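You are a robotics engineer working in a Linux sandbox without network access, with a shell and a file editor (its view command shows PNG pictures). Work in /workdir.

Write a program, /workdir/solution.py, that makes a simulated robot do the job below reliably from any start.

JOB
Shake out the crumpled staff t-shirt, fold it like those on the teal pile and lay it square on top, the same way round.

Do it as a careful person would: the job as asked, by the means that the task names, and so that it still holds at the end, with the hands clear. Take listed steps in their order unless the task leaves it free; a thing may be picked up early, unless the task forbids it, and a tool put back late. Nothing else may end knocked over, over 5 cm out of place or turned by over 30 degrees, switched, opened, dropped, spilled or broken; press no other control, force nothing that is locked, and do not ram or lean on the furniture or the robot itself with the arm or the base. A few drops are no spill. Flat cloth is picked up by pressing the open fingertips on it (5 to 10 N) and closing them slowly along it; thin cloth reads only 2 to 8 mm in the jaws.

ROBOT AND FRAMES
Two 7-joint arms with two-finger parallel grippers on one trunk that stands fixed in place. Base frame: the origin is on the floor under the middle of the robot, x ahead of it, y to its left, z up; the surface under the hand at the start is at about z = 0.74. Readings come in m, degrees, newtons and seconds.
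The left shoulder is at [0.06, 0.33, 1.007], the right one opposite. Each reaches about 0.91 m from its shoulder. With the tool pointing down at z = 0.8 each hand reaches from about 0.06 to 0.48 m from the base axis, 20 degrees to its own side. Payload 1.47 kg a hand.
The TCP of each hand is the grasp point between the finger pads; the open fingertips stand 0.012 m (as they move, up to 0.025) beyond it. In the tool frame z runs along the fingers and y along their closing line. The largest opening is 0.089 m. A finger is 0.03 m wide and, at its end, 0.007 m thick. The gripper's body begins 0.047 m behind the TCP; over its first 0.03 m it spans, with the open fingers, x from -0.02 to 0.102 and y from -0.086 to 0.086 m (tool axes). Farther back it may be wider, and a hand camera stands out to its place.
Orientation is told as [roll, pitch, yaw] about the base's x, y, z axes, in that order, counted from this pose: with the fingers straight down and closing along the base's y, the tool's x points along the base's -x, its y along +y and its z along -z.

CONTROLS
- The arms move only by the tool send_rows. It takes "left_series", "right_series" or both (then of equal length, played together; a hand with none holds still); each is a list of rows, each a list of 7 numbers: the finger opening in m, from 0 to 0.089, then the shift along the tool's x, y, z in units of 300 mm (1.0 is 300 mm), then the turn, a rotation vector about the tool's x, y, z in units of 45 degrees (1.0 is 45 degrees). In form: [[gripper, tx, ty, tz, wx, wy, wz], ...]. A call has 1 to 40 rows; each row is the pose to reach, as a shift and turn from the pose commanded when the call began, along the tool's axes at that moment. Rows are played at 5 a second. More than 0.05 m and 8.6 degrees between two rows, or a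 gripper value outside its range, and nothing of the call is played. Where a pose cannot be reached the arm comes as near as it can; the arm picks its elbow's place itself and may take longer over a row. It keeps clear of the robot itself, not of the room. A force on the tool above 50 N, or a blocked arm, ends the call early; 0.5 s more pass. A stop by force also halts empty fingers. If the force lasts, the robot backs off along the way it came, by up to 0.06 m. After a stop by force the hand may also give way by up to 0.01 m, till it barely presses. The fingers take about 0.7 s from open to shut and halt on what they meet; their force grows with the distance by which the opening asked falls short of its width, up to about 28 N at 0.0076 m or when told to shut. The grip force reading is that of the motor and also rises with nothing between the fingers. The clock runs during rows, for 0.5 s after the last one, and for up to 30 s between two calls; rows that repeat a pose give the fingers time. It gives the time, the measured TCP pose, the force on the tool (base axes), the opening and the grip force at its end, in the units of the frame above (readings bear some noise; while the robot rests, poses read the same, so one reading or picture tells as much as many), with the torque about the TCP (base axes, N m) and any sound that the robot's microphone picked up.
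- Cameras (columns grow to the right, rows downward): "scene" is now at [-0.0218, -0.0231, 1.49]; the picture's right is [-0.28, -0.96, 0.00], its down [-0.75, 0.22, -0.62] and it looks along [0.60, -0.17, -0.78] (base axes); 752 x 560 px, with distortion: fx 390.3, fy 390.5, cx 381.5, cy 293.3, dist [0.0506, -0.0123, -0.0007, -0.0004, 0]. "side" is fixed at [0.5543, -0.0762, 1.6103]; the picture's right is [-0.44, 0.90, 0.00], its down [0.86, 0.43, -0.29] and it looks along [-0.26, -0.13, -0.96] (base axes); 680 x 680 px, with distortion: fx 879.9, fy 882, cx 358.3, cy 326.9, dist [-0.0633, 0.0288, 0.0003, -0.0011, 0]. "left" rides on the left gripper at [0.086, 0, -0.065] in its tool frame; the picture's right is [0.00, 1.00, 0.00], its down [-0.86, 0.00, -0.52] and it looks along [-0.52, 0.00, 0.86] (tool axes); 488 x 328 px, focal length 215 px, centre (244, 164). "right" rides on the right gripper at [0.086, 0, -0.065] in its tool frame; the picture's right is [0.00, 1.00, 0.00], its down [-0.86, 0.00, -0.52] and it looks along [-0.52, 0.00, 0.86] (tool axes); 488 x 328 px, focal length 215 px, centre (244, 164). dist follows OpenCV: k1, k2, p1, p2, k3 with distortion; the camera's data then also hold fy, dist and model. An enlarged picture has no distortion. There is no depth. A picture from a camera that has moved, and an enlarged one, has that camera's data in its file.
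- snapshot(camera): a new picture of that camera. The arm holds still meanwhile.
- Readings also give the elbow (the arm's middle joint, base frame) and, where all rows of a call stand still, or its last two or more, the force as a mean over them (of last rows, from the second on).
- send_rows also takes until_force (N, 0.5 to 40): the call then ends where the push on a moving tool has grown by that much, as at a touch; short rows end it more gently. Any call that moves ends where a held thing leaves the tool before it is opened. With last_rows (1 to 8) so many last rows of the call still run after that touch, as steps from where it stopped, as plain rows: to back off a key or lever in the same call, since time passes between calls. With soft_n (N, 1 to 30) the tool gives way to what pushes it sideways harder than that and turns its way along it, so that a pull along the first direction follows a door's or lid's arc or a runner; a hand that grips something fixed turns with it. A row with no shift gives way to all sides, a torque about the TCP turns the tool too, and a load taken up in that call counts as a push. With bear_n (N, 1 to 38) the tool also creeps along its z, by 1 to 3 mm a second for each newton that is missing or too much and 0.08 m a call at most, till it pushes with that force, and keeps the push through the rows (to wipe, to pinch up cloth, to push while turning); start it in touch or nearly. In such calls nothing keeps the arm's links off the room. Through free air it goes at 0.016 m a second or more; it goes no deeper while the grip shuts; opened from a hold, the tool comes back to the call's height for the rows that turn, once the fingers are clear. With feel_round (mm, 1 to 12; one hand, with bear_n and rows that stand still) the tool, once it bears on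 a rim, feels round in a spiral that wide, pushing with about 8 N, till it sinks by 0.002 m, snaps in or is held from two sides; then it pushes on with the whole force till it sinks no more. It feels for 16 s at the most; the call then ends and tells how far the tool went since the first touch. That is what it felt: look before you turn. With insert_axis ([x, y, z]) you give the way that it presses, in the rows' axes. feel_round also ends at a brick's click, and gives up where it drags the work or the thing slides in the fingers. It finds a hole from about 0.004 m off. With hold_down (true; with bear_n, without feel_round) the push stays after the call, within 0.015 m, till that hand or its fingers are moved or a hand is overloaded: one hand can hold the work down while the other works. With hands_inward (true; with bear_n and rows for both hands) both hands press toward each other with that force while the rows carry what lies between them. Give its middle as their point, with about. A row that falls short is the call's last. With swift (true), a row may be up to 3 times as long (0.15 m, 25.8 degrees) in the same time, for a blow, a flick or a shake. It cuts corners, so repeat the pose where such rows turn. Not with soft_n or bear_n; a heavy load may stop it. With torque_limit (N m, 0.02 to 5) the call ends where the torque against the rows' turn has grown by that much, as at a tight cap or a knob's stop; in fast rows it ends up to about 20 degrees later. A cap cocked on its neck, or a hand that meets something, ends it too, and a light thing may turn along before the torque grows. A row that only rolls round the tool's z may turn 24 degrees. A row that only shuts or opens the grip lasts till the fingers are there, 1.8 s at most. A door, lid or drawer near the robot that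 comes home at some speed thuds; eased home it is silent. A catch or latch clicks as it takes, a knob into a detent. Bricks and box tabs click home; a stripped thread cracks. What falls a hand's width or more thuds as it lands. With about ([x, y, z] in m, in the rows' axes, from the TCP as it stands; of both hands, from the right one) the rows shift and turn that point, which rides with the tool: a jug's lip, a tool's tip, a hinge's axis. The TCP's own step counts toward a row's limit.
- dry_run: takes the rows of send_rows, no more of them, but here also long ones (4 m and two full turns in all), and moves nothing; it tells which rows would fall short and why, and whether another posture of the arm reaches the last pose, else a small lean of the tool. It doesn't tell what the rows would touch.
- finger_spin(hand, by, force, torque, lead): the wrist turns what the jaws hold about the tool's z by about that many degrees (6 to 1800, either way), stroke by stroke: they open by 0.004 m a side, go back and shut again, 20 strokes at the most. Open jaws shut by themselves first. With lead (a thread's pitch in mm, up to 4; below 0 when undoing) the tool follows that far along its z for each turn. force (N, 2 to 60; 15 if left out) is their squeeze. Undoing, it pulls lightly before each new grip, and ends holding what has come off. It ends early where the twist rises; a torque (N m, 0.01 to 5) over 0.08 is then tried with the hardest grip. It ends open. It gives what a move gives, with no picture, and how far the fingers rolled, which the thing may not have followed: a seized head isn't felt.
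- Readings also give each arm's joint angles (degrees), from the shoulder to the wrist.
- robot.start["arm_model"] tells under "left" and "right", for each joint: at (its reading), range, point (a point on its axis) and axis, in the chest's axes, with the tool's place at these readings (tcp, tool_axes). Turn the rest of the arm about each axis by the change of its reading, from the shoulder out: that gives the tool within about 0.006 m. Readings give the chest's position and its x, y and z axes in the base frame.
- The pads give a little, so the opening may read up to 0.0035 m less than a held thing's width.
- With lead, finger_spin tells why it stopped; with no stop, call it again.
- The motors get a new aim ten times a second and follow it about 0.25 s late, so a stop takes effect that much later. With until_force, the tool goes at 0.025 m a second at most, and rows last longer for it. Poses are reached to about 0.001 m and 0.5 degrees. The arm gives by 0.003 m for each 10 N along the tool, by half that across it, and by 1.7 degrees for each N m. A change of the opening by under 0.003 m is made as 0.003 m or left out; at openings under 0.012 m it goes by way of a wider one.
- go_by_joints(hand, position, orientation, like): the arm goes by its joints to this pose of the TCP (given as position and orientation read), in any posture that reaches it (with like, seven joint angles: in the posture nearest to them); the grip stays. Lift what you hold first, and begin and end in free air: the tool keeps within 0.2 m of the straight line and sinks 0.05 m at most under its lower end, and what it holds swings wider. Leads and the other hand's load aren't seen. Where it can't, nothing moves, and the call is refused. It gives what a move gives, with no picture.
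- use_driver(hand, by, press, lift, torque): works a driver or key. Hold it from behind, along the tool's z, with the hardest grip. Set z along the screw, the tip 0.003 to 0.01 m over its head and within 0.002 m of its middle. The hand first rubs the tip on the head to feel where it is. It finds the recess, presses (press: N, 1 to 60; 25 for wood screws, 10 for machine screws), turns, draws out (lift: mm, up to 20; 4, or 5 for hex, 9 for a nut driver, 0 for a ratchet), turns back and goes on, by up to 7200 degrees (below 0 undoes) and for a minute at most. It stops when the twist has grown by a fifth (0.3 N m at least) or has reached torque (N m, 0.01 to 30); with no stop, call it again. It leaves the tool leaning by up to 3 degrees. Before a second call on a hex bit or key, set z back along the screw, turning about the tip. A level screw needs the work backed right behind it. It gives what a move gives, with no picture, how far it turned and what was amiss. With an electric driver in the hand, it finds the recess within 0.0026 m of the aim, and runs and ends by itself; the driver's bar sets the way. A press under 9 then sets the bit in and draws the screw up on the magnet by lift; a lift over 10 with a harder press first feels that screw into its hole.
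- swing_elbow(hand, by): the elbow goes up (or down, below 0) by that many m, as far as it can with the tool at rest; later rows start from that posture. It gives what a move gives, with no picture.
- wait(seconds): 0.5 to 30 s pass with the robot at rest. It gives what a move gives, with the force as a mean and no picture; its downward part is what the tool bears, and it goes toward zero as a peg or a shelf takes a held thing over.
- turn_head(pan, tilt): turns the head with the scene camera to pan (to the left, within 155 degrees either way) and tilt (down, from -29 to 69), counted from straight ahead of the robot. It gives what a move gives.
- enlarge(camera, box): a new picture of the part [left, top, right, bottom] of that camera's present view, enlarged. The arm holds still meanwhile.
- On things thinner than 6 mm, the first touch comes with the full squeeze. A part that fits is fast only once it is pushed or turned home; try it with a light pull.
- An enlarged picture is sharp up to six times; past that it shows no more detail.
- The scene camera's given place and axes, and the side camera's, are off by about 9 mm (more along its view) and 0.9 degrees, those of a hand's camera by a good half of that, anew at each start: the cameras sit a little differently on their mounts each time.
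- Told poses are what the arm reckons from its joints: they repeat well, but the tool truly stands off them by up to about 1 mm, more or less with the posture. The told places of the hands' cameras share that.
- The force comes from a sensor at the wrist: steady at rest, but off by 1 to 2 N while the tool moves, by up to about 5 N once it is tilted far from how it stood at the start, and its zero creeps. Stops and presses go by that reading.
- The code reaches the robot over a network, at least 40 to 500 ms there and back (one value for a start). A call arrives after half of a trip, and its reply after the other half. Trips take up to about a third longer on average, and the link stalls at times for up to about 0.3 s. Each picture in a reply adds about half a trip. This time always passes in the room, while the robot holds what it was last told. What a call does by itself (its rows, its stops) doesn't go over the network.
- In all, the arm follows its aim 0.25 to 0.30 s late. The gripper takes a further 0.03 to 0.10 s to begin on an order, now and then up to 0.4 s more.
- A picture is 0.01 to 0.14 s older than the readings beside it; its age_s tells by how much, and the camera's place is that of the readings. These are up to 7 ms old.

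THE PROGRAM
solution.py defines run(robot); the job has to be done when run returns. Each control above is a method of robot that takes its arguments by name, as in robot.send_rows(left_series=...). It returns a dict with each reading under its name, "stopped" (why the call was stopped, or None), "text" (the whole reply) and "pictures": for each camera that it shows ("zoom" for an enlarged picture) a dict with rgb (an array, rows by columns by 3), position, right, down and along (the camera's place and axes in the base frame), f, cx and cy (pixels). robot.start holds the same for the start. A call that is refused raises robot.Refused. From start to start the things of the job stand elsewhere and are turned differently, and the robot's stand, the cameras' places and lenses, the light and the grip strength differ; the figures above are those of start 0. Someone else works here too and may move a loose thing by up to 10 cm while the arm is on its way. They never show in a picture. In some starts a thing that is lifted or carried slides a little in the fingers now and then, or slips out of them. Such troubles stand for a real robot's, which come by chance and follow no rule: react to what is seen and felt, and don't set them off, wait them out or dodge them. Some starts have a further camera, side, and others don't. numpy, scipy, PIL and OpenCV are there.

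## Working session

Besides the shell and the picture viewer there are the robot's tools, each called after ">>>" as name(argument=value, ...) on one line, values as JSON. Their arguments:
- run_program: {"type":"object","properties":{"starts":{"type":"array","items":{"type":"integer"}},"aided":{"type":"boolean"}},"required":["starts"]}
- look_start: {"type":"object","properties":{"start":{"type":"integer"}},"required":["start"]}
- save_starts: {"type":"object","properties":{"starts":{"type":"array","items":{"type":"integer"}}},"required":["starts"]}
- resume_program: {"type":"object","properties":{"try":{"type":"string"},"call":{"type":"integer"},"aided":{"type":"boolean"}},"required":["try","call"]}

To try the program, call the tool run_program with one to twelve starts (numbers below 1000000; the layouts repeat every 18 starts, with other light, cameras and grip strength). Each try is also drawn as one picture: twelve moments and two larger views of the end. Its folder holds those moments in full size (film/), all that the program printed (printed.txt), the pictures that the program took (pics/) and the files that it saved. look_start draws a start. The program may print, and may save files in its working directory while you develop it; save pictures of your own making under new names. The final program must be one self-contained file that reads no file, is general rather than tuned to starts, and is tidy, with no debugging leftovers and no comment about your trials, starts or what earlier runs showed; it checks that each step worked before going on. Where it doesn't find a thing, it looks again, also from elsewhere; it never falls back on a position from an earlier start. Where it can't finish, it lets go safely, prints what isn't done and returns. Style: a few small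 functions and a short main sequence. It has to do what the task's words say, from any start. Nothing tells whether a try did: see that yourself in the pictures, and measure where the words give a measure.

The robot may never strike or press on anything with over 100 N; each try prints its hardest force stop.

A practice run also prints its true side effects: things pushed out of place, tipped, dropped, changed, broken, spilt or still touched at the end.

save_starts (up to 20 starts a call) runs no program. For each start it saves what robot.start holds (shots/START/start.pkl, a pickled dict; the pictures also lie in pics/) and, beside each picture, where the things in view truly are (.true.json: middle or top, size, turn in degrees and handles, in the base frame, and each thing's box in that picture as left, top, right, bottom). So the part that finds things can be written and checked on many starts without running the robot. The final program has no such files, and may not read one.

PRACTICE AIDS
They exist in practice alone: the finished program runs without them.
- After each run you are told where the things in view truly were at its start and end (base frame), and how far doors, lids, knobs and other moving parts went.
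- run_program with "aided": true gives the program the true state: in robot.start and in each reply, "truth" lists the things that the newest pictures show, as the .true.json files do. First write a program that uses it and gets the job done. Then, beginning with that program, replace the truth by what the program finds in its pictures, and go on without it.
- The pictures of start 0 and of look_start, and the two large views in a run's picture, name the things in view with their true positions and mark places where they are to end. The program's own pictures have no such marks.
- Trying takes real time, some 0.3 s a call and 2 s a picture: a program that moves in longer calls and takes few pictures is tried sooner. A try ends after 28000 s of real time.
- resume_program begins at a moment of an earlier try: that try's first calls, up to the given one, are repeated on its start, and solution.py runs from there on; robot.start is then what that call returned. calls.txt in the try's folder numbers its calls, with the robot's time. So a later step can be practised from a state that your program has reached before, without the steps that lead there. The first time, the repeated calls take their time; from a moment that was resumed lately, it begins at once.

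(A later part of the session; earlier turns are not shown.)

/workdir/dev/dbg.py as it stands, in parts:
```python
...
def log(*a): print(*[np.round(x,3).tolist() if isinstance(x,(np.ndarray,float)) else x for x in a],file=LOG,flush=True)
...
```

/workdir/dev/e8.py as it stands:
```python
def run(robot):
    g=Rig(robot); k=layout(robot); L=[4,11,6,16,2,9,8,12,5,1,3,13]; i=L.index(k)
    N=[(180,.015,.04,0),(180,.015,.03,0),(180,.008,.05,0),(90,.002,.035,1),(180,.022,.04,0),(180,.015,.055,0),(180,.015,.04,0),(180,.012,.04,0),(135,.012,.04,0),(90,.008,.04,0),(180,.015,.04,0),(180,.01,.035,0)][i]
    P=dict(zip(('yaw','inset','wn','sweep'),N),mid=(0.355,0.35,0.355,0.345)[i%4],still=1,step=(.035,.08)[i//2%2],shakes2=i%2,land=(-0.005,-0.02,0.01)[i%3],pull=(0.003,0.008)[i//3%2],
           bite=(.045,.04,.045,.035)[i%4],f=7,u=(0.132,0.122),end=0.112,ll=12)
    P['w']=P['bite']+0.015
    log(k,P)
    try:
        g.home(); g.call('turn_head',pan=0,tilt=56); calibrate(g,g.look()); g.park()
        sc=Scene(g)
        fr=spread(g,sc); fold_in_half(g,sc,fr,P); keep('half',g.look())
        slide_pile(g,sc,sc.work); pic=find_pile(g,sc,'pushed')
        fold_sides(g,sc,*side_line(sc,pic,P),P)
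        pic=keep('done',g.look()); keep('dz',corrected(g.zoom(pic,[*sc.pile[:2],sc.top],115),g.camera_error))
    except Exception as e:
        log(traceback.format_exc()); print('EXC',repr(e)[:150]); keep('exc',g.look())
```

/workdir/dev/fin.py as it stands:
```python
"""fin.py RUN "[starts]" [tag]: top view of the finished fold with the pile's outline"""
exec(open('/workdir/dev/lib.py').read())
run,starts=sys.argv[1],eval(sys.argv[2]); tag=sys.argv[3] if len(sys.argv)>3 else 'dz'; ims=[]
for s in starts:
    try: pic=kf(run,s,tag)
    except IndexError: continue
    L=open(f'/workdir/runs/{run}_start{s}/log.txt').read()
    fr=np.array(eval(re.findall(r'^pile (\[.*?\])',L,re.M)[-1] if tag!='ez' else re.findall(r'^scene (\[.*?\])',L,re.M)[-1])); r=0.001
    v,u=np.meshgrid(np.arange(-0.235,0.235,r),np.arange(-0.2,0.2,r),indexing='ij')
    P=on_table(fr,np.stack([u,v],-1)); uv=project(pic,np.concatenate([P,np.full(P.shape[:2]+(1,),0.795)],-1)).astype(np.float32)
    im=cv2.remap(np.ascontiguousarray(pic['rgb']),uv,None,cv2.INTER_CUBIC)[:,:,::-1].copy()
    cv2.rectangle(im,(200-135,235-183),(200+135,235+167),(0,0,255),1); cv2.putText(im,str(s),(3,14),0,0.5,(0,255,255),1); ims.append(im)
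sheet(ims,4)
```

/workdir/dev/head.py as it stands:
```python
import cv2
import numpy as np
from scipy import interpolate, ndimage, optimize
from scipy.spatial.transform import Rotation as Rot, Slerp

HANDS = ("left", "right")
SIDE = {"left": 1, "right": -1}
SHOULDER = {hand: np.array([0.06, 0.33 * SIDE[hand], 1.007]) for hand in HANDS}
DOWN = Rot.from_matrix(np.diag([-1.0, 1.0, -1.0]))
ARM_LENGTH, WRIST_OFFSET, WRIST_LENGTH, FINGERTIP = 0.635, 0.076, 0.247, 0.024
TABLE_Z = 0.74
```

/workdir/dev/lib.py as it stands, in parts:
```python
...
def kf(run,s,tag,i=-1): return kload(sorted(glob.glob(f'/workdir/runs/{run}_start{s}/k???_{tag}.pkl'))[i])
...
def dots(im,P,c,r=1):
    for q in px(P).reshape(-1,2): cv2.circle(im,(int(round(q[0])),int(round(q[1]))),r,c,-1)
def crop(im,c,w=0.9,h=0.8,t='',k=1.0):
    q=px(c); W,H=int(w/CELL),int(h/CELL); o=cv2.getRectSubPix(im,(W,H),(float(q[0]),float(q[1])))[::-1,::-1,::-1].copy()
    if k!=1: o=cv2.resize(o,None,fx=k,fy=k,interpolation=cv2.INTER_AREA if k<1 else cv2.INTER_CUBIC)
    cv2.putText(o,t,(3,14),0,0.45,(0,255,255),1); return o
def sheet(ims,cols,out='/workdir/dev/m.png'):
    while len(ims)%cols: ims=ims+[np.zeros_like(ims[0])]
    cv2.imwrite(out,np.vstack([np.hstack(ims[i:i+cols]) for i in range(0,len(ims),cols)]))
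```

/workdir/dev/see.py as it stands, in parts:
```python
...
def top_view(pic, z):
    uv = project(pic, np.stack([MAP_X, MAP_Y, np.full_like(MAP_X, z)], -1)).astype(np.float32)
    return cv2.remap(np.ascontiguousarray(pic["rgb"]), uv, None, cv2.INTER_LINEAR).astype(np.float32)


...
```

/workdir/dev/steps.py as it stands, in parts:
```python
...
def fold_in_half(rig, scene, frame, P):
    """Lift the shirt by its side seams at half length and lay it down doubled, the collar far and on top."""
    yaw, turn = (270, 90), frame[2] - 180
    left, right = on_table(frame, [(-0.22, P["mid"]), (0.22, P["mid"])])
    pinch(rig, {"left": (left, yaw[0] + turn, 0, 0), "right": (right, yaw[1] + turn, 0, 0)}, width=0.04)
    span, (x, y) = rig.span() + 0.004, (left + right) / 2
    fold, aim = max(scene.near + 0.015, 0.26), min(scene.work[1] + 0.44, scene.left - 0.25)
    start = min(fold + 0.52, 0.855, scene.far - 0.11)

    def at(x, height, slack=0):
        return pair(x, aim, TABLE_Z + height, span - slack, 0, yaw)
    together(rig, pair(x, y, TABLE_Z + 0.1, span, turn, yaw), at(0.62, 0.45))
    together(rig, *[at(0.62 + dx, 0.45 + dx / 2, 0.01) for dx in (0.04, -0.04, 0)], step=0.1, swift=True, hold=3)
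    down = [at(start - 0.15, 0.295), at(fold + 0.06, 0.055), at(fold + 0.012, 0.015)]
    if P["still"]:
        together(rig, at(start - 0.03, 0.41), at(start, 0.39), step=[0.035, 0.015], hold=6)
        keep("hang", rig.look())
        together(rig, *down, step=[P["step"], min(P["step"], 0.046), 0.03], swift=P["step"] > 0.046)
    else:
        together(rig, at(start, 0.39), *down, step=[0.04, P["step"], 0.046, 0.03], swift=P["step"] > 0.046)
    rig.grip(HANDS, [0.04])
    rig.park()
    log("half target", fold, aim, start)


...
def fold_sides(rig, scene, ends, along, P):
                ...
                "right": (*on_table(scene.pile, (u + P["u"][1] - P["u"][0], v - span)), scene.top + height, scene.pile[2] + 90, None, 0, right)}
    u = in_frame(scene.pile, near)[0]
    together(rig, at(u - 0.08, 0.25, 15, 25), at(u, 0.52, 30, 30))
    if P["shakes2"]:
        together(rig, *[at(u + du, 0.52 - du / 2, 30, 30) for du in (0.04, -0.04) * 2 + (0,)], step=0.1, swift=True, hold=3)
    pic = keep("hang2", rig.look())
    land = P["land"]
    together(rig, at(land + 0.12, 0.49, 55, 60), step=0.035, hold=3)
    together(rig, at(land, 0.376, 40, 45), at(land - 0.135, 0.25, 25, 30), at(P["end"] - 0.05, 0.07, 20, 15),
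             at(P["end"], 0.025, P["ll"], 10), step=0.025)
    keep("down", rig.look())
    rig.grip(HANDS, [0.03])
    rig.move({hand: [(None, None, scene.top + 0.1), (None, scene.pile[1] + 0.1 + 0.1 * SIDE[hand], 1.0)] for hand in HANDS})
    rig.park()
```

```bash
cd /workdir && sed -i 's/at(P\["end"\] - 0.05, 0.07, 20, 15)/at(P["end"] - 0.05, 0.07, 22, 33)/; s/at(P\["end"\], 0.025, P\["ll"\], 10)/at(P["end"], 0.025, P["ll"], 33)/' dev/steps.py && sed -i 's/ll=12/ll=20/' dev/e8.py && dev/mk.sh dev/head.py dev/see.py dev/rig.py dev/steps.py dev/dbg.py dev/e8.py;  cd /tmp/w && python3 t.py
```

```text
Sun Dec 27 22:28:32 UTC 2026
5 142.7 {('base', 'take'): 0.004, ('base', 'fold_in_half'): 0.001, ('base', 'fold_sides'): 0.006} ['aside 6.0\n']
6 138.7 {('base', 'take'): 0.003, ('base', 'fold_in_half'): 0.001, ('base', 'fold_sides'): 0.006} ['aside 6.0\n']
16 145.0 {('base', 'fold_in_half'): 0.001, ('base', 'fold_sides'): 0.006} ['aside 6.0\n']
3 142.7 {('base', 'take'): 0.008, ('base', 'fold_in_half'): 0.003, ('base', 'fold_sides'): 0.004} ['aside 0.0\n']
2 143.3 {('base', 'take'): 0.005, ('base', 'fold_in_half'): 0.003, ('base', 'fold_sides'): 0.004} ['aside 0.0\n']
13 145.2 {('base', 'fold_in_half'): 0.004, ('base', 'fold_sides'): 0.004} ['aside 3.0\n']
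9 146.0 {('base', 'fold_in_half'): 0.004, ('base', 'fold_sides'): 0.006} ['aside 3.0\n']
8 143.7 {} ['aside 15.0\n']
12 145.2 {} ['aside 39.0\n']
```

>>> run_program(starts=[40,47,42,52,38,45,44,48,5,1,3,13], aided=true)

```text
start 40: the program ran to its end; ended at 237 s after 85 calls; force stops 0; side effects: shirt pile was pushed out of place; picture: runs/012_start40/film.png
truly, at the start (base frame, m): teal staff t-shirt middle [0.467, 0.002, 0.782], its own corners (two of the hem, then the upper outer ends) [[0.433, 0.055, 0.742], [0.376, -0.005, 0.741], [0.511, -0.056, 0.741], [0.354, 0.105, 0.741]], the middle of its top edge [0.494, 0.009, 0.748], 13% lying open; folded teal t-shirt middle [0.425, -0.424, 0.769], turned -89.0 degrees
truly, at the end (base frame, m): teal staff t-shirt middle [0.386, -0.173, 0.795], its own corners (two of the hem, then the upper outer ends) [[0.343, -0.307, 0.783], [0.235, -0.181, 0.769], [0.479, -0.11, 0.792], [0.541, -0.241, 0.78]], the middle of its top edge [0.618, -0.177, 0.781], 29% lying open

start 47: the program ran to its end; ended at 198 s after 75 calls; force stops 0; side effects: shirt pile was pushed out of place; picture: runs/012_start47/film.png
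truly, at the start (base frame, m): teal staff t-shirt middle [0.472, -0.066, 0.782], its own corners (two of the hem, then the upper outer ends) [[0.471, -0.003, 0.742], [0.391, -0.024, 0.741], [0.479, -0.137, 0.741], [0.43, 0.082, 0.741]], the middle of its top edge [0.499, -0.073, 0.748], 13% lying open
truly, at the end (base frame, m): teal staff t-shirt middle [0.431, -0.177, 0.796], its own corners (two of the hem, then the upper outer ends) [[0.552, -0.203, 0.782], [0.535, -0.222, 0.786], [0.447, -0.118, 0.797], [0.541, -0.218, 0.78]], the middle of its top edge [0.603, -0.204, 0.784], 26% lying open

start 42: the program ran to its end; ended at 209 s after 71 calls; force stops 0; side effects: none; picture: runs/012_start42/film.png
truly, at the start (base frame, m): teal staff t-shirt middle [0.416, 0.263, 0.782], its own corners (two of the hem, then the upper outer ends) [[0.39, 0.32, 0.742], [0.325, 0.269, 0.741], [0.452, 0.2, 0.741], [0.319, 0.382, 0.741]], the middle of its top edge [0.444, 0.267, 0.748], 13% lying open; folded teal t-shirt middle [0.425, -0.224, 0.769], turned -89.0 degrees; folded teal t-shirt middle [0.431, -0.232, 0.749], turned -91.0 degrees
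truly, at the end (base frame, m): teal staff t-shirt middle [0.398, -0.181, 0.799], its own corners (two of the hem, then the upper outer ends) [[0.506, -0.199, 0.791], [0.518, -0.204, 0.786], [0.433, -0.119, 0.81], [0.484, -0.16, 0.792]], the middle of its top edge [0.565, -0.191, 0.782], 23% lying open

start 52: the program ran to its end; ended at 187 s after 73 calls; force stops 0; side effects: shirt pile was pushed out of place; picture: runs/012_start52/film.png
truly, at the start (base frame, m): teal staff t-shirt middle [0.493, 0.122, 0.782], its own corners (two of the hem, then the upper outer ends) [[0.459, 0.175, 0.742], [0.402, 0.115, 0.741], [0.536, 0.064, 0.741], [0.38, 0.226, 0.741]], the middle of its top edge [0.52, 0.129, 0.748], 13% lying open; folded teal t-shirt middle [0.425, -0.324, 0.769], turned -89.0 degrees; folded teal t-shirt middle [0.431, -0.332, 0.749], turned -91.0 degrees
truly, at the end (base frame, m): teal staff t-shirt middle [0.385, -0.183, 0.792], its own corners (two of the hem, then the upper outer ends) [[0.281, -0.284, 0.784], [0.224, -0.187, 0.741], [0.442, -0.111, 0.789], [0.531, -0.23, 0.78]], the middle of its top edge [0.599, -0.176, 0.781], 30% lying open

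start 38: the program ran to its end; ended at 190 s after 73 calls; force stops 0; side effects: shirt pile was pushed out of place; picture: runs/012_start38/film.png
truly, at the start (base frame, m): teal staff t-shirt middle [0.503, -0.037, 0.782], its own corners (two of the hem, then the upper outer ends) [[0.492, 0.025, 0.742], [0.417, -0.007, 0.741], [0.52, -0.107, 0.741], [0.44, 0.103, 0.741]], the middle of its top edge [0.53, -0.041, 0.748], 13% lying open
truly, at the end (base frame, m): teal staff t-shirt middle [0.409, -0.184, 0.796], its own corners (two of the hem, then the upper outer ends) [[0.341, -0.281, 0.781], [0.259, -0.208, 0.763], [0.466, -0.124, 0.802], [0.598, -0.158, 0.78]], the middle of its top edge [0.628, -0.204, 0.781], 29% lying open

start 45: the program ran to its end; ended at 87 s after 35 calls; force stops 0; side effects: none; picture: runs/012_start45/film.png
truly, at the start (base frame, m): teal staff t-shirt middle [0.536, -0.155, 0.782], its own corners (two of the hem, then the upper outer ends) [[0.505, -0.101, 0.742], [0.445, -0.158, 0.741], [0.577, -0.215, 0.741], [0.429, -0.046, 0.741]], the middle of its top edge [0.563, -0.15, 0.748], 13% lying open
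truly, at the end (base frame, m): teal staff t-shirt middle [0.725, 0.018, 0.749], its own corners (two of the hem, then the upper outer ends) [[0.516, -0.001, 0.751], [0.808, -0.302, 0.745], [0.497, -0.178, 0.741], [0.778, 0.351, 0.75]], the middle of its top edge [0.593, 0.188, 0.742], 49% lying open
EXC Setback('the shirt does not come to lie flat')

start 44: the program ran to its end; ended at 198 s after 72 calls; force stops 0; side effects: shirt pile was pushed out of place; picture: runs/012_start44/film.png
truly, at the start (base frame, m): teal staff t-shirt middle [0.634, -0.169, 0.782], its own corners (two of the hem, then the upper outer ends) [[0.621, -0.107, 0.742], [0.547, -0.143, 0.741], [0.655, -0.238, 0.741], [0.565, -0.032, 0.741]], the middle of its top edge [0.662, -0.172, 0.748], 13% lying open
truly, at the end (base frame, m): teal staff t-shirt middle [0.55, -0.225, 0.8], its own corners (two of the hem, then the upper outer ends) [[0.637, -0.31, 0.781], [0.665, -0.251, 0.786], [0.567, -0.186, 0.808], [0.678, -0.214, 0.78]], the middle of its top edge [0.718, -0.248, 0.783], 24% lying open

start 48: the program ran to its end; ended at 197 s after 75 calls; force stops 0; side effects: shirt pile was pushed out of place; picture: runs/012_start48/film.png
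truly, at the start (base frame, m): teal staff t-shirt middle [0.654, -0.165, 0.782], its own corners (two of the hem, then the upper outer ends) [[0.649, -0.102, 0.742], [0.57, -0.128, 0.741], [0.664, -0.236, 0.741], [0.604, -0.02, 0.741]], the middle of its top edge [0.68, -0.171, 0.748], 13% lying open; folded teal t-shirt middle [0.625, -0.624, 0.769], turned -89.0 degrees; folded teal t-shirt middle [0.631, -0.632, 0.749], turned -91.0 degrees
truly, at the end (base frame, m): teal staff t-shirt middle [0.563, -0.251, 0.791], its own corners (two of the hem, then the upper outer ends) [[0.724, -0.246, 0.781], [0.743, -0.323, 0.781], [0.607, -0.189, 0.789], [0.616, -0.328, 0.78]], the middle of its top edge [0.727, -0.238, 0.794], 26% lying open

start 5: the program ran to its end; ended at 184 s after 74 calls; force stops 0; side effects: shirt pile was pushed out of place; picture: runs/012_start5/film.png
truly, at the start (base frame, m): teal staff t-shirt middle [0.495, 0.028, 0.782], its own corners (two of the hem, then the upper outer ends) [[0.47, 0.086, 0.742], [0.404, 0.037, 0.741], [0.528, -0.036, 0.741], [0.401, 0.15, 0.741]], the middle of its top edge [0.522, 0.031, 0.748], 13% lying open; folded teal t-shirt middle [0.425, -0.424, 0.769], turned -89.0 degrees; folded teal t-shirt middle [0.431, -0.432, 0.749], turned -91.0 degrees
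truly, at the end (base frame, m): teal staff t-shirt middle [0.383, -0.188, 0.795], its own corners (two of the hem, then the upper outer ends) [[0.311, -0.294, 0.781], [0.294, -0.227, 0.795], [0.441, -0.135, 0.787], [0.564, -0.217, 0.78]], the middle of its top edge [0.604, -0.192, 0.781], 29% lying open

start 1: the program ran to its end; ended at 81 s after 34 calls; force stops 0; side effects: none; picture: runs/012_start1/film.png
truly, at the start (base frame, m): teal staff t-shirt middle [0.449, 0.064, 0.782], its own corners (two of the hem, then the upper outer ends) [[0.41, 0.113, 0.742], [0.36, 0.048, 0.741], [0.498, 0.011, 0.741], [0.326, 0.156, 0.741]], the middle of its top edge [0.475, 0.074, 0.748], 13% lying open; folded teal t-shirt middle [0.425, -0.424, 0.769], turned -89.0 degrees; folded teal t-shirt middle [0.431, -0.432, 0.749], turned -91.0 degrees
truly, at the end (base frame, m): teal staff t-shirt middle [0.722, 0.126, 0.748], its own corners (two of the hem, then the upper outer ends) [[0.516, 0.101, 0.748], [0.821, -0.202, 0.746], [0.485, -0.063, 0.741], [0.775, 0.461, 0.751]], the middle of its top edge [0.588, 0.303, 0.742], 50% lying open; folded teal t-shirt middle [0.425, -0.424, 0.769], turned -89.0 degrees; folded teal t-shirt middle [0.431, -0.432, 0.749], turned -91.0 degrees
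EXC Setback('the shirt does not come to lie flat')

start 3: the program ran to its end; ended at 190 s after 73 calls; force stops 0; side effects: shirt pile was pushed out of place; picture: runs/012_start3/film.png
truly, at the start (base frame, m): teal staff t-shirt middle [0.511, -0.049, 0.782], its own corners (two of the hem, then the upper outer ends) [[0.499, 0.013, 0.742], [0.424, -0.022, 0.741], [0.53, -0.119, 0.741], [0.445, 0.089, 0.741]], the middle of its top edge [0.539, -0.052, 0.748], 13% lying open; folded teal t-shirt middle [0.475, -0.474, 0.769], turned -89.0 degrees; folded teal t-shirt middle [0.481, -0.482, 0.749], turned -91.0 degrees
truly, at the end (base frame, m): teal staff t-shirt middle [0.465, -0.193, 0.799], its own corners (two of the hem, then the upper outer ends) [[0.58, -0.207, 0.789], [0.572, -0.237, 0.783], [0.479, -0.18, 0.802], [0.6, -0.15, 0.78]], the middle of its top edge [0.639, -0.229, 0.781], 26% lying open

start 13: the program ran to its end; ended at 142 s after 52 calls; force stops 0; side effects: staff shirt is still touched; picture: runs/012_start13/film.png
truly, at the start (base frame, m): teal staff t-shirt middle [0.557, -0.032, 0.782], its own corners (two of the hem, then the upper outer ends) [[0.527, 0.024, 0.742], [0.466, -0.033, 0.741], [0.597, -0.092, 0.741], [0.451, 0.079, 0.741]], the middle of its top edge [0.584, -0.026, 0.748], 13% lying open; folded teal t-shirt middle [0.525, -0.474, 0.769], turned -89.0 degrees; folded teal t-shirt middle [0.531, -0.482, 0.749], turned -91.0 degrees
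truly, at the end (base frame, m): teal staff t-shirt middle [0.718, 0.062, 0.749], its own corners (two of the hem, then the upper outer ends) [[0.467, 0.256, 0.742], [0.535, -0.191, 0.75], [0.806, -0.228, 0.749], [0.879, 0.386, 0.754]], the middle of its top edge [0.67, 0.102, 0.746], 54% lying open; folded teal t-shirt middle [0.525, -0.474, 0.769], turned -89.0 degrees; folded teal t-shirt middle [0.531, -0.482, 0.749], turned -91.0 degrees
EXC Setback('the left hand holds no cloth')
```

```bash
cd /workdir; cat > dev/sum.sh <<'E'
#!/bin/bash
r=$1; shift
for s in "$@"; do f=/workdir/runs/${r}_start$s/log.txt; echo "== $s $(head -1 $f | tr -d "'")"; grep "^span\|^hem\|^missed\|untwist\|^line\|^pile\|^aside" $f | cut -c1-100 | tr '\n' ';'; echo; grep -A30 "^aside" $f | grep send_rows | sed -n '3,5p' | cut -c1-150; done
E
chmod +x dev/sum.sh; dev/sum.sh 012 40 47 42 52 38 45 44 48 5 1 3 13; python3 dev/fin.py 012 "[40,47,42,52,38,44,48,5,3]"
```

```text
== 40 4 {yaw: 180, inset: 0.015, wn: 0.04, sweep: 0, mid: 0.355, still: 1, step: 0.035, shakes2: 0, land: -0.005, pull: 0.003, bite: 0.045, f: 7, u: (0.132, 0.122), end: 0.112, ll: 20, w: 0.06}
span 0.748;span 0.651;hem [1.107, 0.112, 178.717] 0.004 0.379;pile [0.425, -0.184, 181.678];line [0.434, 0.274, 177.138] [0.261, 0.151] [0.605, 0.143];aside 0.0;
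72 send_rows 206.9 r21 | l [0.277, 0.148, 0.745] F[0.5, 1.5, 6.0] o0.0032 | r [0.563, 0.146, 0.745] F[2.0, 0.2, 6.1] o0.0036 
73 send_rows 208.5 r12 | l [0.276, 0.149, 0.798] F[0.4, 0.2, -0.2] o0.0029 | r [0.56, 0.146, 0.793] F[-0.4, 0.2, -0.3] o0.0036 
75 send_rows 213.0 r28 | l [0.279, 0.15, 1.298] F[1.2, -0.6, -0.5] o0.0029 | r [0.566, 0.167, 1.299] F[-2.0, 1.8, -0.9] o0.0036 
== 47 11 {yaw: 180, inset: 0.015, wn: 0.03, sweep: 0, mid: 0.35, still: 1, step: 0.035, shakes2: 1, land: -0.02, pull: 0.003, bite: 0.04, f: 7, u: (0.132, 0.122), end: 0.112, ll: 20, w: 0.055}
span 0.649;hem [1.046, 0.032, 178.533] 0.004 0.422;pile [0.438, -0.181, 180.895];line [0.424, 0.246, 180.716] [0.271, 0.112] [0.605, 0.126];aside 0.0;
61 send_rows 165.7 r41 | l [0.287, 0.111, 0.746] F[-0.4, 0.6, 8.0] o0.0077 | r [0.569, 0.126, 0.745] F[1.0, -0.8, 7.0] o0.0035 
62 send_rows 167.3 r17 | l [0.285, 0.111, 0.797] F[0.3, 0.1, -0.4] o0.0068 | r [0.566, 0.126, 0.794] F[-0.2, 0.2, -0.2] o0.0035 
64 send_rows 171.3 r34 | l [0.283, 0.113, 1.299] F[0.3, -0.3, -1.1] o0.0064 | r [0.567, 0.127, 1.3] F[-0.5, 0.1, -0.8] o0.0035 
== 42 6 {yaw: 180, inset: 0.008, wn: 0.05, sweep: 0, mid: 0.355, still: 1, step: 0.08, shakes2: 0, land: 0.01, pull: 0.003, bite: 0.045, f: 7, u: (0.132, 0.122), end: 0.112, ll: 20, w: 0.06}
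span 0.631;hem [1.077, 0.345, 178.911] 0.003 0.41;untwist refused right;pile [0.413, -0.178, 180.895];line [0.428, 0.264, 181.79] [0.279, 0.127] [0.601, 0.147];aside 0.0;
57 send_rows 176.3 r41 | l [0.288, 0.126, 0.746] F[0.3, -0.3, 7.1] o0.0078 | r [0.559, 0.148, 0.746] F[0.7, -1.0, 7.2] o0.0041 
58 send_rows 177.9 r19 | l [0.286, 0.127, 0.797] F[0.4, -0.1, -0.7] o0.007 | r [0.556, 0.147, 0.793] F[-0.5, 0.2, -0.1] o0.0041 
60 send_rows 183.0 r57 | l [0.251, 0.124, 1.299] F[0.8, -0.1, -1.2] o0.0067 | r [0.525, 0.139, 1.299] F[-0.3, 0.2, -0.3] o0.0041 
== 52 16 {yaw: 90, inset: 0.002, wn: 0.035, sweep: 1, mid: 0.345, still: 1, step: 0.08, shakes2: 1, land: -0.005, pull: 0.008, bite: 0.035, f: 7, u: (0.132, 0.122), end: 0.112, ll: 20, w: 0.05}
span 0.649;hem [1.059, 0.251, 178.749] 0.003 0.414;untwist refused right;pile [0.424, -0.178, 181.789];line [0.408, 0.258, 180.716] [0.267, 0.124] [0.595, 0.138];aside 0.0;
58 send_rows 156.4 r31 | l [0.287, 0.124, 0.745] F[-1.9, 0.3, 7.8] o0.0072 | r [0.563, 0.14, 0.746] F[1.7, 0.0, 6.2] o0.004 
59 send_rows 157.8 r16 | l [0.286, 0.125, 0.797] F[0.7, 0.5, -0.4] o0.0025 | r [0.56, 0.139, 0.793] F[0.0, -0.1, -0.4] o0.0036 
61 send_rows 161.5 r41 | l [0.269, 0.122, 1.299] F[0.0, 0.3, -2.3] o0.0025 | r [0.551, 0.144, 1.3] F[-0.6, 0.0, -1.0] o0.0036 
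== 38 2 {yaw: 180, inset: 0.022, wn: 0.04, sweep: 0, mid: 0.355, still: 1, step: 0.035, shakes2: 0, land: -0.02, pull: 0.008, bite: 0.045, f: 7, u: (0.132, 0.122), end: 0.112, ll: 20, w: 0.06}
span 0.648;hem [1.043, 0.049, 179.759] 0.003 0.416;pile [0.452, -0.197, 181.79];line [0.424, 0.238, 180.0] [0.259, 0.106] [0.6, 0.116];aside 0.0;
60 send_rows 161.6 r36 | l [0.282, 0.105, 0.745] F[-0.8, 0.6, 7.6] o0.004 | r [0.557, 0.117, 0.745] F[0.9, 0.6, 6.8] o0.004 
61 send_rows 163.6 r20 | l [0.281, 0.106, 0.798] F[0.7, 0.1, -0.4] o0.0036 | r [0.556, 0.117, 0.795] F[-1.1, 0.4, -0.2] o0.0036 
63 send_rows 167.0 r29 | l [0.3, 0.108, 1.299] F[1.9, -0.1, -1.5] o0.0036 | r [0.583, 0.127, 1.299] F[-1.0, -0.1, -0.6] o0.0036 
== 45 9 {yaw: 180, inset: 0.015, wn: 0.055, sweep: 0, mid: 0.35, still: 1, step: 0.035, shakes2: 1, land: 0.01, pull: 0.008, bite: 0.04, f: 7, u: (0.132, 0.122), end: 0.112, ll: 20, w: 0.055}
span 0.656;hem [1.205, -0.027, 174.59] 0.013 0.227;
== 44 8 {yaw: 180, inset: 0.015, wn: 0.04, sweep: 0, mid: 0.355, still: 1, step: 0.08, shakes2: 0, land: -0.005, pull: 0.003, bite: 0.045, f: 7, u: (0.132, 0.122), end: 0.112, ll: 20, w: 0.06}
span 0.604;hem [1.025, -0.021, 176.168] 0.005 0.422;pile [0.556, -0.228, 181.79];line [0.524, 0.198, 181.432] [0.365, 0.062] [0.699, 0.08];aside 15.0;
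59 send_rows 166.9 r42 | l [0.382, 0.061, 0.745] F[-0.4, -0.2, 7.3] o0.0043 | r [0.657, 0.085, 0.748] F[1.4, -0.2, 6.7] o0.004 
60 send_rows 168.5 r19 | l [0.38, 0.062, 0.796] F[0.2, 0.3, -0.3] o0.004 | r [0.654, 0.084, 0.792] F[-0.4, 0.0, -0.4] o0.0036 
62 send_rows 172.4 r48 | l [0.401, 0.063, 1.299] F[0.7, -0.2, -0.8] o0.004 | r [0.678, 0.081, 1.299] F[-0.8, 0.4, -0.6] o0.0036 
== 48 12 {yaw: 180, inset: 0.012, wn: 0.04, sweep: 0, mid: 0.345, still: 1, step: 0.08, shakes2: 1, land: -0.02, pull: 0.003, bite: 0.035, f: 7, u: (0.132, 0.122), end: 0.112, ll: 20, w: 0.05}
span 0.636;hem [1.085, -0.063, 177.393] 0.003 0.418;pile [0.568, -0.247, 180.895];line [0.574, 0.152, 179.284] [0.419, 0.022] [0.751, 0.028];aside 36.0;
60 send_rows 162.8 r43 | l [0.433, 0.02, 0.746] F[0.0, 0.5, 7.4] o0.0067 | r [0.72, 0.039, 0.752] F[1.6, -0.2, 7.4] o0.0052 
61 send_rows 165.5 r98 | l [0.431, 0.022, 0.797] F[-4.4, 0.8, -10.0] o0.0049 | r [0.717, 0.039, 0.79] F[-0.8, 0.3, -0.5] o0.0043 
63 send_rows 168.9 r71 | l [0.416, 0.023, 1.299] F[1.0, 1.0, -1.0] o0.0043 | r [0.705, 0.035, 1.298] F[-2.3, 0.3, -1.9] o0.0041 
== 5 5 {yaw: 135, inset: 0.012, wn: 0.04, sweep: 0, mid: 0.355, still: 1, step: 0.035, shakes2: 0, land: 0.01, pull: 0.003, bite: 0.045, f: 7, u: (0.132, 0.122), end: 0.112, ll: 20, w: 0.06}
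span 0.671;hem [1.057, 0.156, 179.581] 0.002 0.415;pile [0.425, -0.185, 180.895];line [0.419, 0.248, 180.358] [0.263, 0.115] [0.599, 0.127];aside 0.0;
61 send_rows 156.2 r36 | l [0.276, 0.115, 0.745] F[1.4, 2.5, 7.3] o0.006 | r [0.558, 0.128, 0.745] F[1.5, -0.7, 5.8] o0.0036 
62 send_rows 158.3 r23 | l [0.274, 0.116, 0.798] F[0.6, 0.5, -0.6] o0.0032 | r [0.554, 0.128, 0.793] F[-0.4, -0.1, -0.3] o0.0036 
64 send_rows 161.8 r34 | l [0.281, 0.114, 1.298] F[1.4, 0.4, -1.1] o0.0032 | r [0.566, 0.13, 1.299] F[-1.8, 0.1, -2.6] o0.0036 
== 1 1 {yaw: 90, inset: 0.008, wn: 0.04, sweep: 0, mid: 0.35, still: 1, step: 0.035, shakes2: 1, land: -0.005, pull: 0.008, bite: 0.04, f: 7, u: (0.132, 0.122), end: 0.112, ll: 20, w: 0.055}
span 0.673;hem [1.198, 0.061, 172.269] 0.013 0.254;
== 3 3 {yaw: 180, inset: 0.015, wn: 0.04, sweep: 0, mid: 0.355, still: 1, step: 0.08, shakes2: 0, land: -0.02, pull: 0.008, bite: 0.045, f: 7, u: (0.132, 0.122), end: 0.112, ll: 20, w: 0.06}
span 0.671;hem [1.048, 0.104, 178.282] 0.003 0.414;pile [0.456, -0.197, 181.343];line [0.426, 0.242, 180.716] [0.265, 0.108] [0.601, 0.122];aside 0.0;
60 send_rows 161.3 r36 | l [0.281, 0.107, 0.745] F[-0.2, -1.7, 6.3] o0.004 | r [0.559, 0.124, 0.745] F[2.3, 0.2, 6.6] o0.0061 
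61 send_rows 163.8 r58 | l [0.28, 0.109, 0.797] F[0.5, -0.5, 0.1] o0.0036 | r [0.555, 0.123, 0.793] F[-0.4, -0.6, -0.6] o0.004 
63 send_rows 167.4 r54 | l [0.3, 0.108, 1.299] F[1.9, 0.2, -1.4] o0.0032 | r [0.587, 0.126, 1.299] F[0.0, 1.3, -0.1] o0.004 
== 13 13 {yaw: 180, inset: 0.01, wn: 0.035, sweep: 0, mid: 0.345, still: 1, step: 0.08, shakes2: 1, land: 0.01, pull: 0.008, bite: 0.035, f: 7, u: (0.132, 0.122), end: 0.112, ll: 20, w: 0.05}
span 0.723;span 0.624;hem [1.173, 0.086, 184.194] 0.005 0.32;
```

View /workdir/dev/m.png

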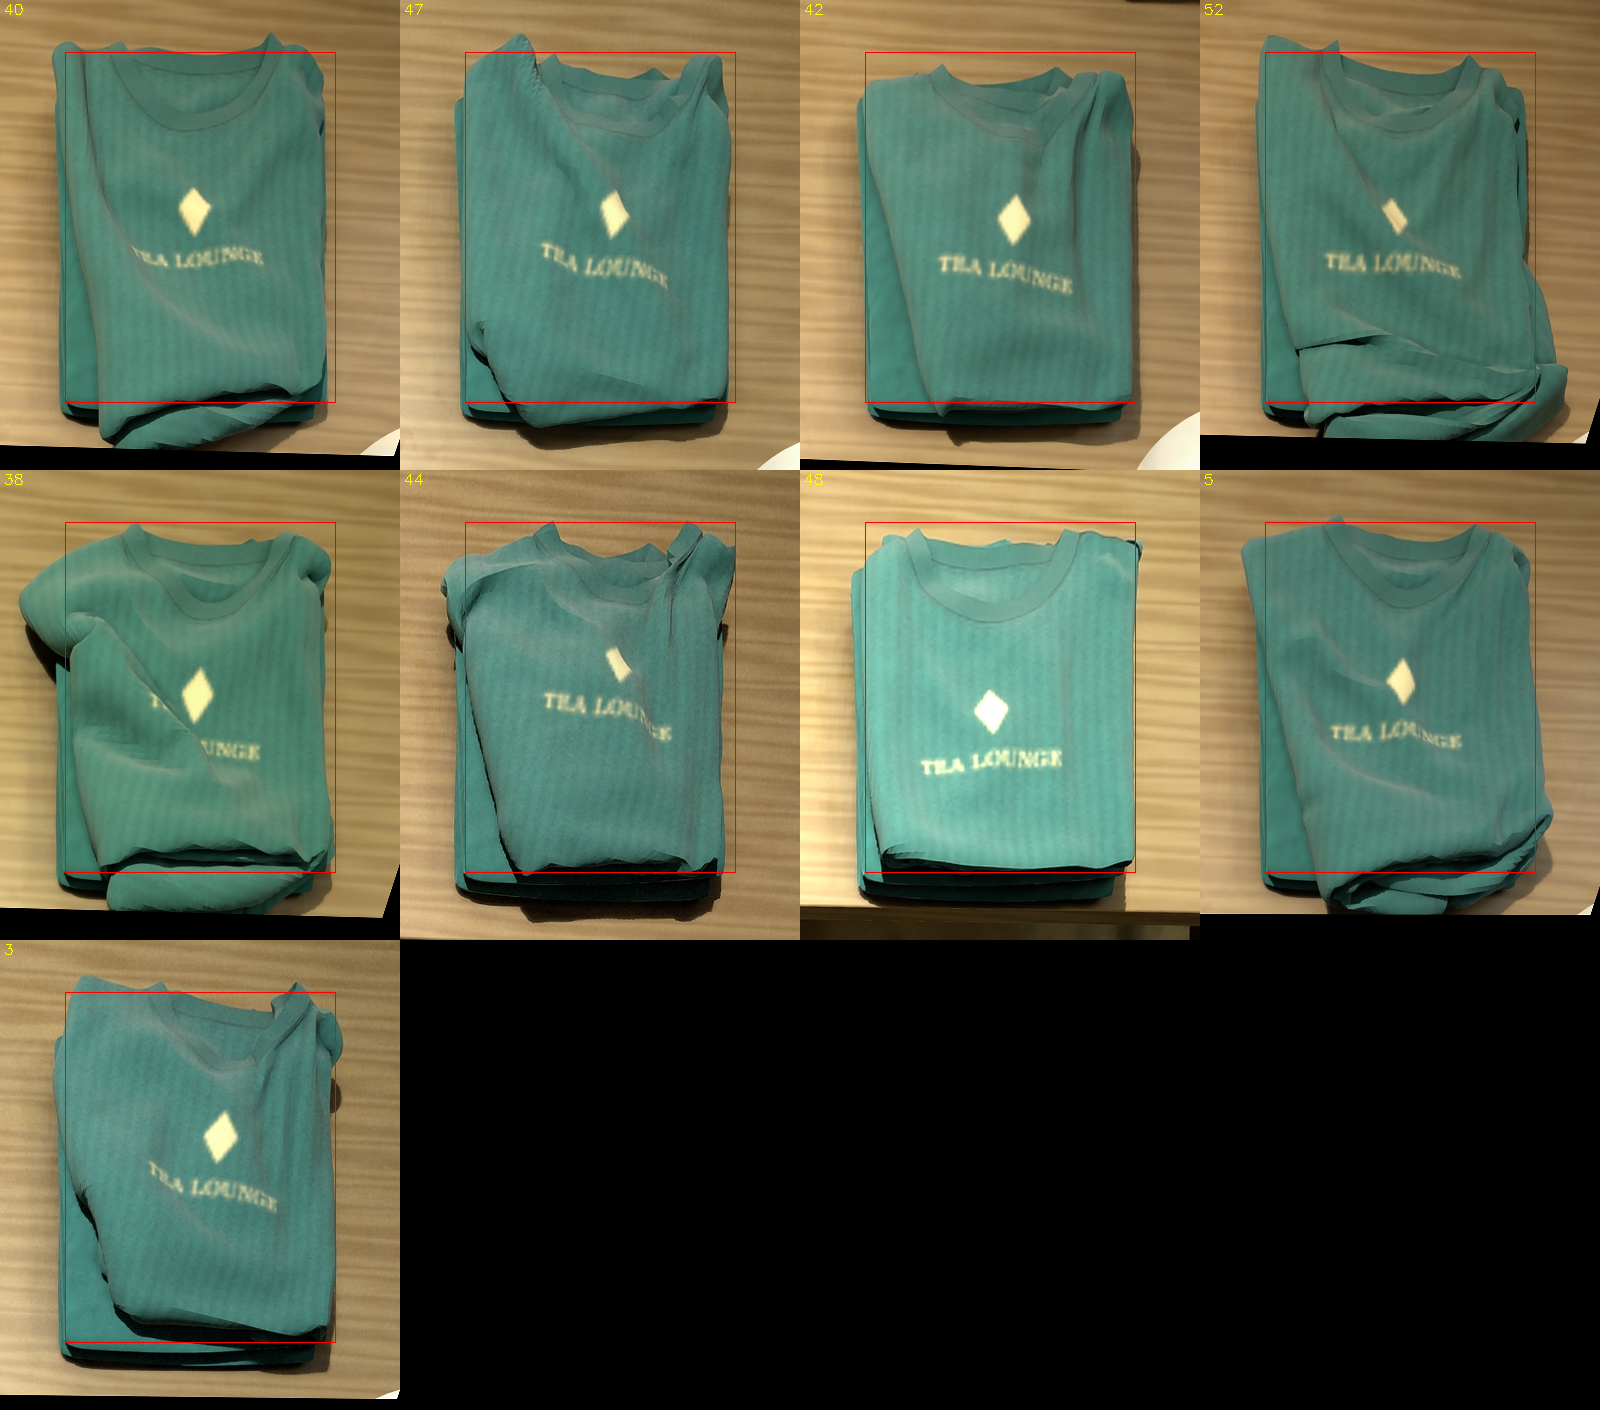

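```bash
cd /workdir && for s in 48 42 47 44 3 40 52 38 5; do echo "== $s"; grep -A60 "^half target" runs/012_start$s/log.txt | grep "TRUE" | sed -n '1p;3,4p;6p' | cut -c1-200; done; python3 - <<'E'
exec(open('/workdir/dev/lib.py').read())
ims=[]
for s in [48,42,47,44,3,40,52,38,5]:
    pic=kf('012',s,'pushed'); L=open(f'/workdir/runs/012_start{s}/log.txt').read()
    fr,a,b=[np.array(eval(x)) for x in re.findall(r'\[.*?\]',re.findall(r'^line .*',L,re.M)[-1])]
    im=top_view(pic,0.746).astype(np.uint8); dots(im,[a,b],(255,0,0),1)
    T=eval('['+re.findall(r'TRUE (\[\[.*?\]\]) ',L[L.index('half target'):])[0][1:])
    dots(im,np.array(T)[:,:2],(255,255,0),2)
    ims.append(crop(im,fr[:2]+(0.02,0),0.66,0.46,str(s),1.6))
sheet(ims,3)
E
```

```text
== 48
   TRUE [[0.745, 0.395, 0.742], [0.733, -0.044, 0.742], [0.585, -0.12, 0.741], [0.581, 0.402, 0.727]] [0.746, 0.146, 0.747] 0.52 0.781
   TRUE [[0.735, 0.388, 0.742], [0.735, -0.029, 0.742], [0.578, -0.091, 0.741], [0.575, 0.401, 0.728]] [0.743, 0.14, 0.748] 0.46 0.811
   TRUE [[0.73, 0.015, 0.933], [0.736, -0.009, 1.23], [0.592, -0.028, 1.093], [0.608, 0.038, 0.812]] [0.716, 0.045, 1.186] 0.08 1.309
   TRUE [[0.724, -0.246, 0.781], [0.743, -0.323, 0.781], [0.607, -0.189, 0.789], [0.616, -0.328, 0.78]] [0.727, -0.238, 0.794] 0.26 0.822
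== 42
   TRUE [[0.585, 0.516, 0.742], [0.595, 0.03, 0.742], [0.456, 0.0, 0.75], [0.393, 0.544, 0.758]] [0.605, 0.269, 0.748] 0.51 0.782
   TRUE [[0.573, 0.499, 0.742], [0.591, 0.055, 0.754], [0.451, 0.003, 0.751], [0.383, 0.534, 0.764]] [0.587, 0.252, 0.766] 0.47 0.816
   TRUE [[0.48, 0.063, 0.998], [0.525, 0.117, 1.198], [0.424, 0.084, 1.09], [0.497, 0.186, 0.87]] [0.551, 0.144, 1.245] 0.11 1.33
   TRUE [[0.506, -0.199, 0.791], [0.518, -0.204, 0.786], [0.433, -0.119, 0.81], [0.484, -0.16, 0.792]] [0.565, -0.191, 0.782] 0.23 0.833
== 47
   TRUE [[0.581, 0.493, 0.742], [0.574, 0.042, 0.742], [0.437, -0.013, 0.742], [0.48, 0.496, 0.748]] [0.598, 0.245, 0.747] 0.5 0.768
   TRUE [[0.576, 0.483, 0.742], [0.575, 0.043, 0.742], [0.431, -0.005, 0.742], [0.476, 0.49, 0.747]] [0.587, 0.236, 0.773] 0.48 0.817
   TRUE [[0.539, 0.073, 0.972], [0.553, 0.093, 1.194], [0.442, 0.083, 1.081], [0.534, 0.139, 0.853]] [0.581, 0.141, 1.239] 0.11 1.327
   TRUE [[0.552, -0.203, 0.782], [0.535, -0.222, 0.786], [0.447, -0.118, 0.797], [0.541, -0.218, 0.78]] [0.603, -0.204, 0.784] 0.26 0.835
== 44
   TRUE [[0.678, 0.443, 0.747], [0.679, -0.038, 0.747], [0.543, -0.083, 0.742], [0.549, 0.451, 0.726]] [0.703, 0.184, 0.742] 0.5 0.783
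   TRUE [[0.672, 0.432, 0.747], [0.674, -0.027, 0.754], [0.537, -0.067, 0.741], [0.545, 0.451, 0.726]] [0.686, 0.169, 0.767] 0.47 0.811
   TRUE [[0.602, -0.012, 0.96], [0.657, 0.045, 1.188], [0.549, 0.028, 1.09], [0.68, 0.14, 0.876]] [0.707, 0.1, 1.256] 0.12 1.324
   TRUE [[0.637, -0.31, 0.781], [0.665, -0.251, 0.786], [0.567, -0.186, 0.808], [0.678, -0.214, 0.78]] [0.718, -0.248, 0.783] 0.24 0.834
== 3
   TRUE [[0.58, 0.494, 0.742], [0.588, 0.019, 0.742], [0.459, 0.001, 0.742], [0.502, 0.509, 0.746]] [0.605, 0.234, 0.742] 0.51 0.784
   TRUE [[0.575, 0.482, 0.742], [0.58, 0.034, 0.755], [0.452, 0.013, 0.741], [0.495, 0.5, 0.745]] [0.587, 0.218, 0.772] 0.46 0.829
   TRUE [[0.554, 0.037, 0.991], [0.572, 0.098, 1.204], [0.466, 0.079, 1.087], [0.588, 0.176, 0.884]] [0.617, 0.132, 1.264] 0.11 1.337
   TRUE [[0.58, -0.207, 0.789], [0.572, -0.237, 0.783], [0.479, -0.18, 0.802], [0.6, -0.15, 0.78]] [0.639, -0.229, 0.781] 0.26 0.839
== 40
   TRUE [[0.529, 0.466, 0.743], [0.51, 0.025, 0.742], [0.465, 0.026, 0.743], [0.46, 0.501, 0.741]] [0.614, 0.269, 0.742] 0.5 0.769
   TRUE [[0.526, 0.458, 0.742], [0.505, 0.027, 0.743], [0.456, 0.032, 0.744], [0.46, 0.5, 0.741]] [0.597, 0.257, 0.761] 0.46 0.816
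   TRUE [[0.322, 0.153, 0.831], [0.21, 0.131, 0.969], [0.466, 0.139, 1.09], [0.523, 0.19, 0.853]] [0.583, 0.203, 1.232] 0.11 1.326
   TRUE [[0.343, -0.307, 0.783], [0.235, -0.181, 0.769], [0.479, -0.11, 0.792], [0.541, -0.241, 0.78]] [0.618, -0.177, 0.781] 0.29 0.846
== 52
   TRUE [[0.591, 0.5, 0.742], [0.56, 0.076, 0.741], [0.442, 0.018, 0.741], [0.458, 0.507, 0.741]] [0.6, 0.256, 0.746] 0.5 0.769
   TRUE [[0.59, 0.497, 0.742], [0.561, 0.077, 0.741], [0.442, 0.018, 0.741], [0.457, 0.506, 0.741]] [0.591, 0.243, 0.761] 0.49 0.808
   TRUE [[0.275, 0.119, 0.793], [0.228, 0.171, 0.972], [0.429, 0.105, 1.081], [0.511, 0.167, 0.847]] [0.58, 0.138, 1.225] 0.12 1.32
   TRUE [[0.281, -0.284, 0.784], [0.224, -0.187, 0.741], [0.442, -0.111, 0.789], [0.531, -0.23, 0.78]] [0.599, -0.176, 0.781] 0.3 0.831
== 38
   TRUE [[0.558, 0.489, 0.748], [0.574, 0.007, 0.742], [0.458, -0.018, 0.741], [0.46, 0.485, 0.748]] [0.605, 0.227, 0.742] 0.51 0.766
   TRUE [[0.554, 0.48, 0.752], [0.575, 0.009, 0.742], [0.449, -0.012, 0.741], [0.458, 0.483, 0.748]] [0.586, 0.212, 0.767] 0.48 0.823
   TRUE [[0.328, 0.131, 0.79], [0.244, 0.085, 0.954], [0.457, 0.094, 1.083], [0.578, 0.168, 0.878]] [0.614, 0.137, 1.258] 0.11 1.333
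   TRUE [[0.341, -0.281, 0.781], [0.259, -0.208, 0.763], [0.466, -0.124, 0.802], [0.598, -0.158, 0.78]] [0.628, -0.204, 0.781] 0.29 0.846
== 5
   TRUE [[0.56, 0.483, 0.741], [0.559, 0.05, 0.742], [0.489, 0.004, 0.741], [0.501, 0.5, 0.744]] [0.605, 0.24, 0.742] 0.51 0.765
   TRUE [[0.56, 0.483, 0.742], [0.558, 0.05, 0.742], [0.486, 0.007, 0.741], [0.495, 0.489, 0.744]] [0.586, 0.225, 0.766] 0.48 0.82
   TRUE [[0.307, 0.113, 0.795], [0.298, 0.06, 0.967], [0.433, 0.085, 1.094], [0.55, 0.172, 0.869]] [0.586, 0.127, 1.248] 0.11 1.334
   TRUE [[0.311, -0.294, 0.781], [0.294, -0.227, 0.795], [0.441, -0.135, 0.787], [0.564, -0.217, 0.78]] [0.604, -0.192, 0.781] 0.29 0.846
```

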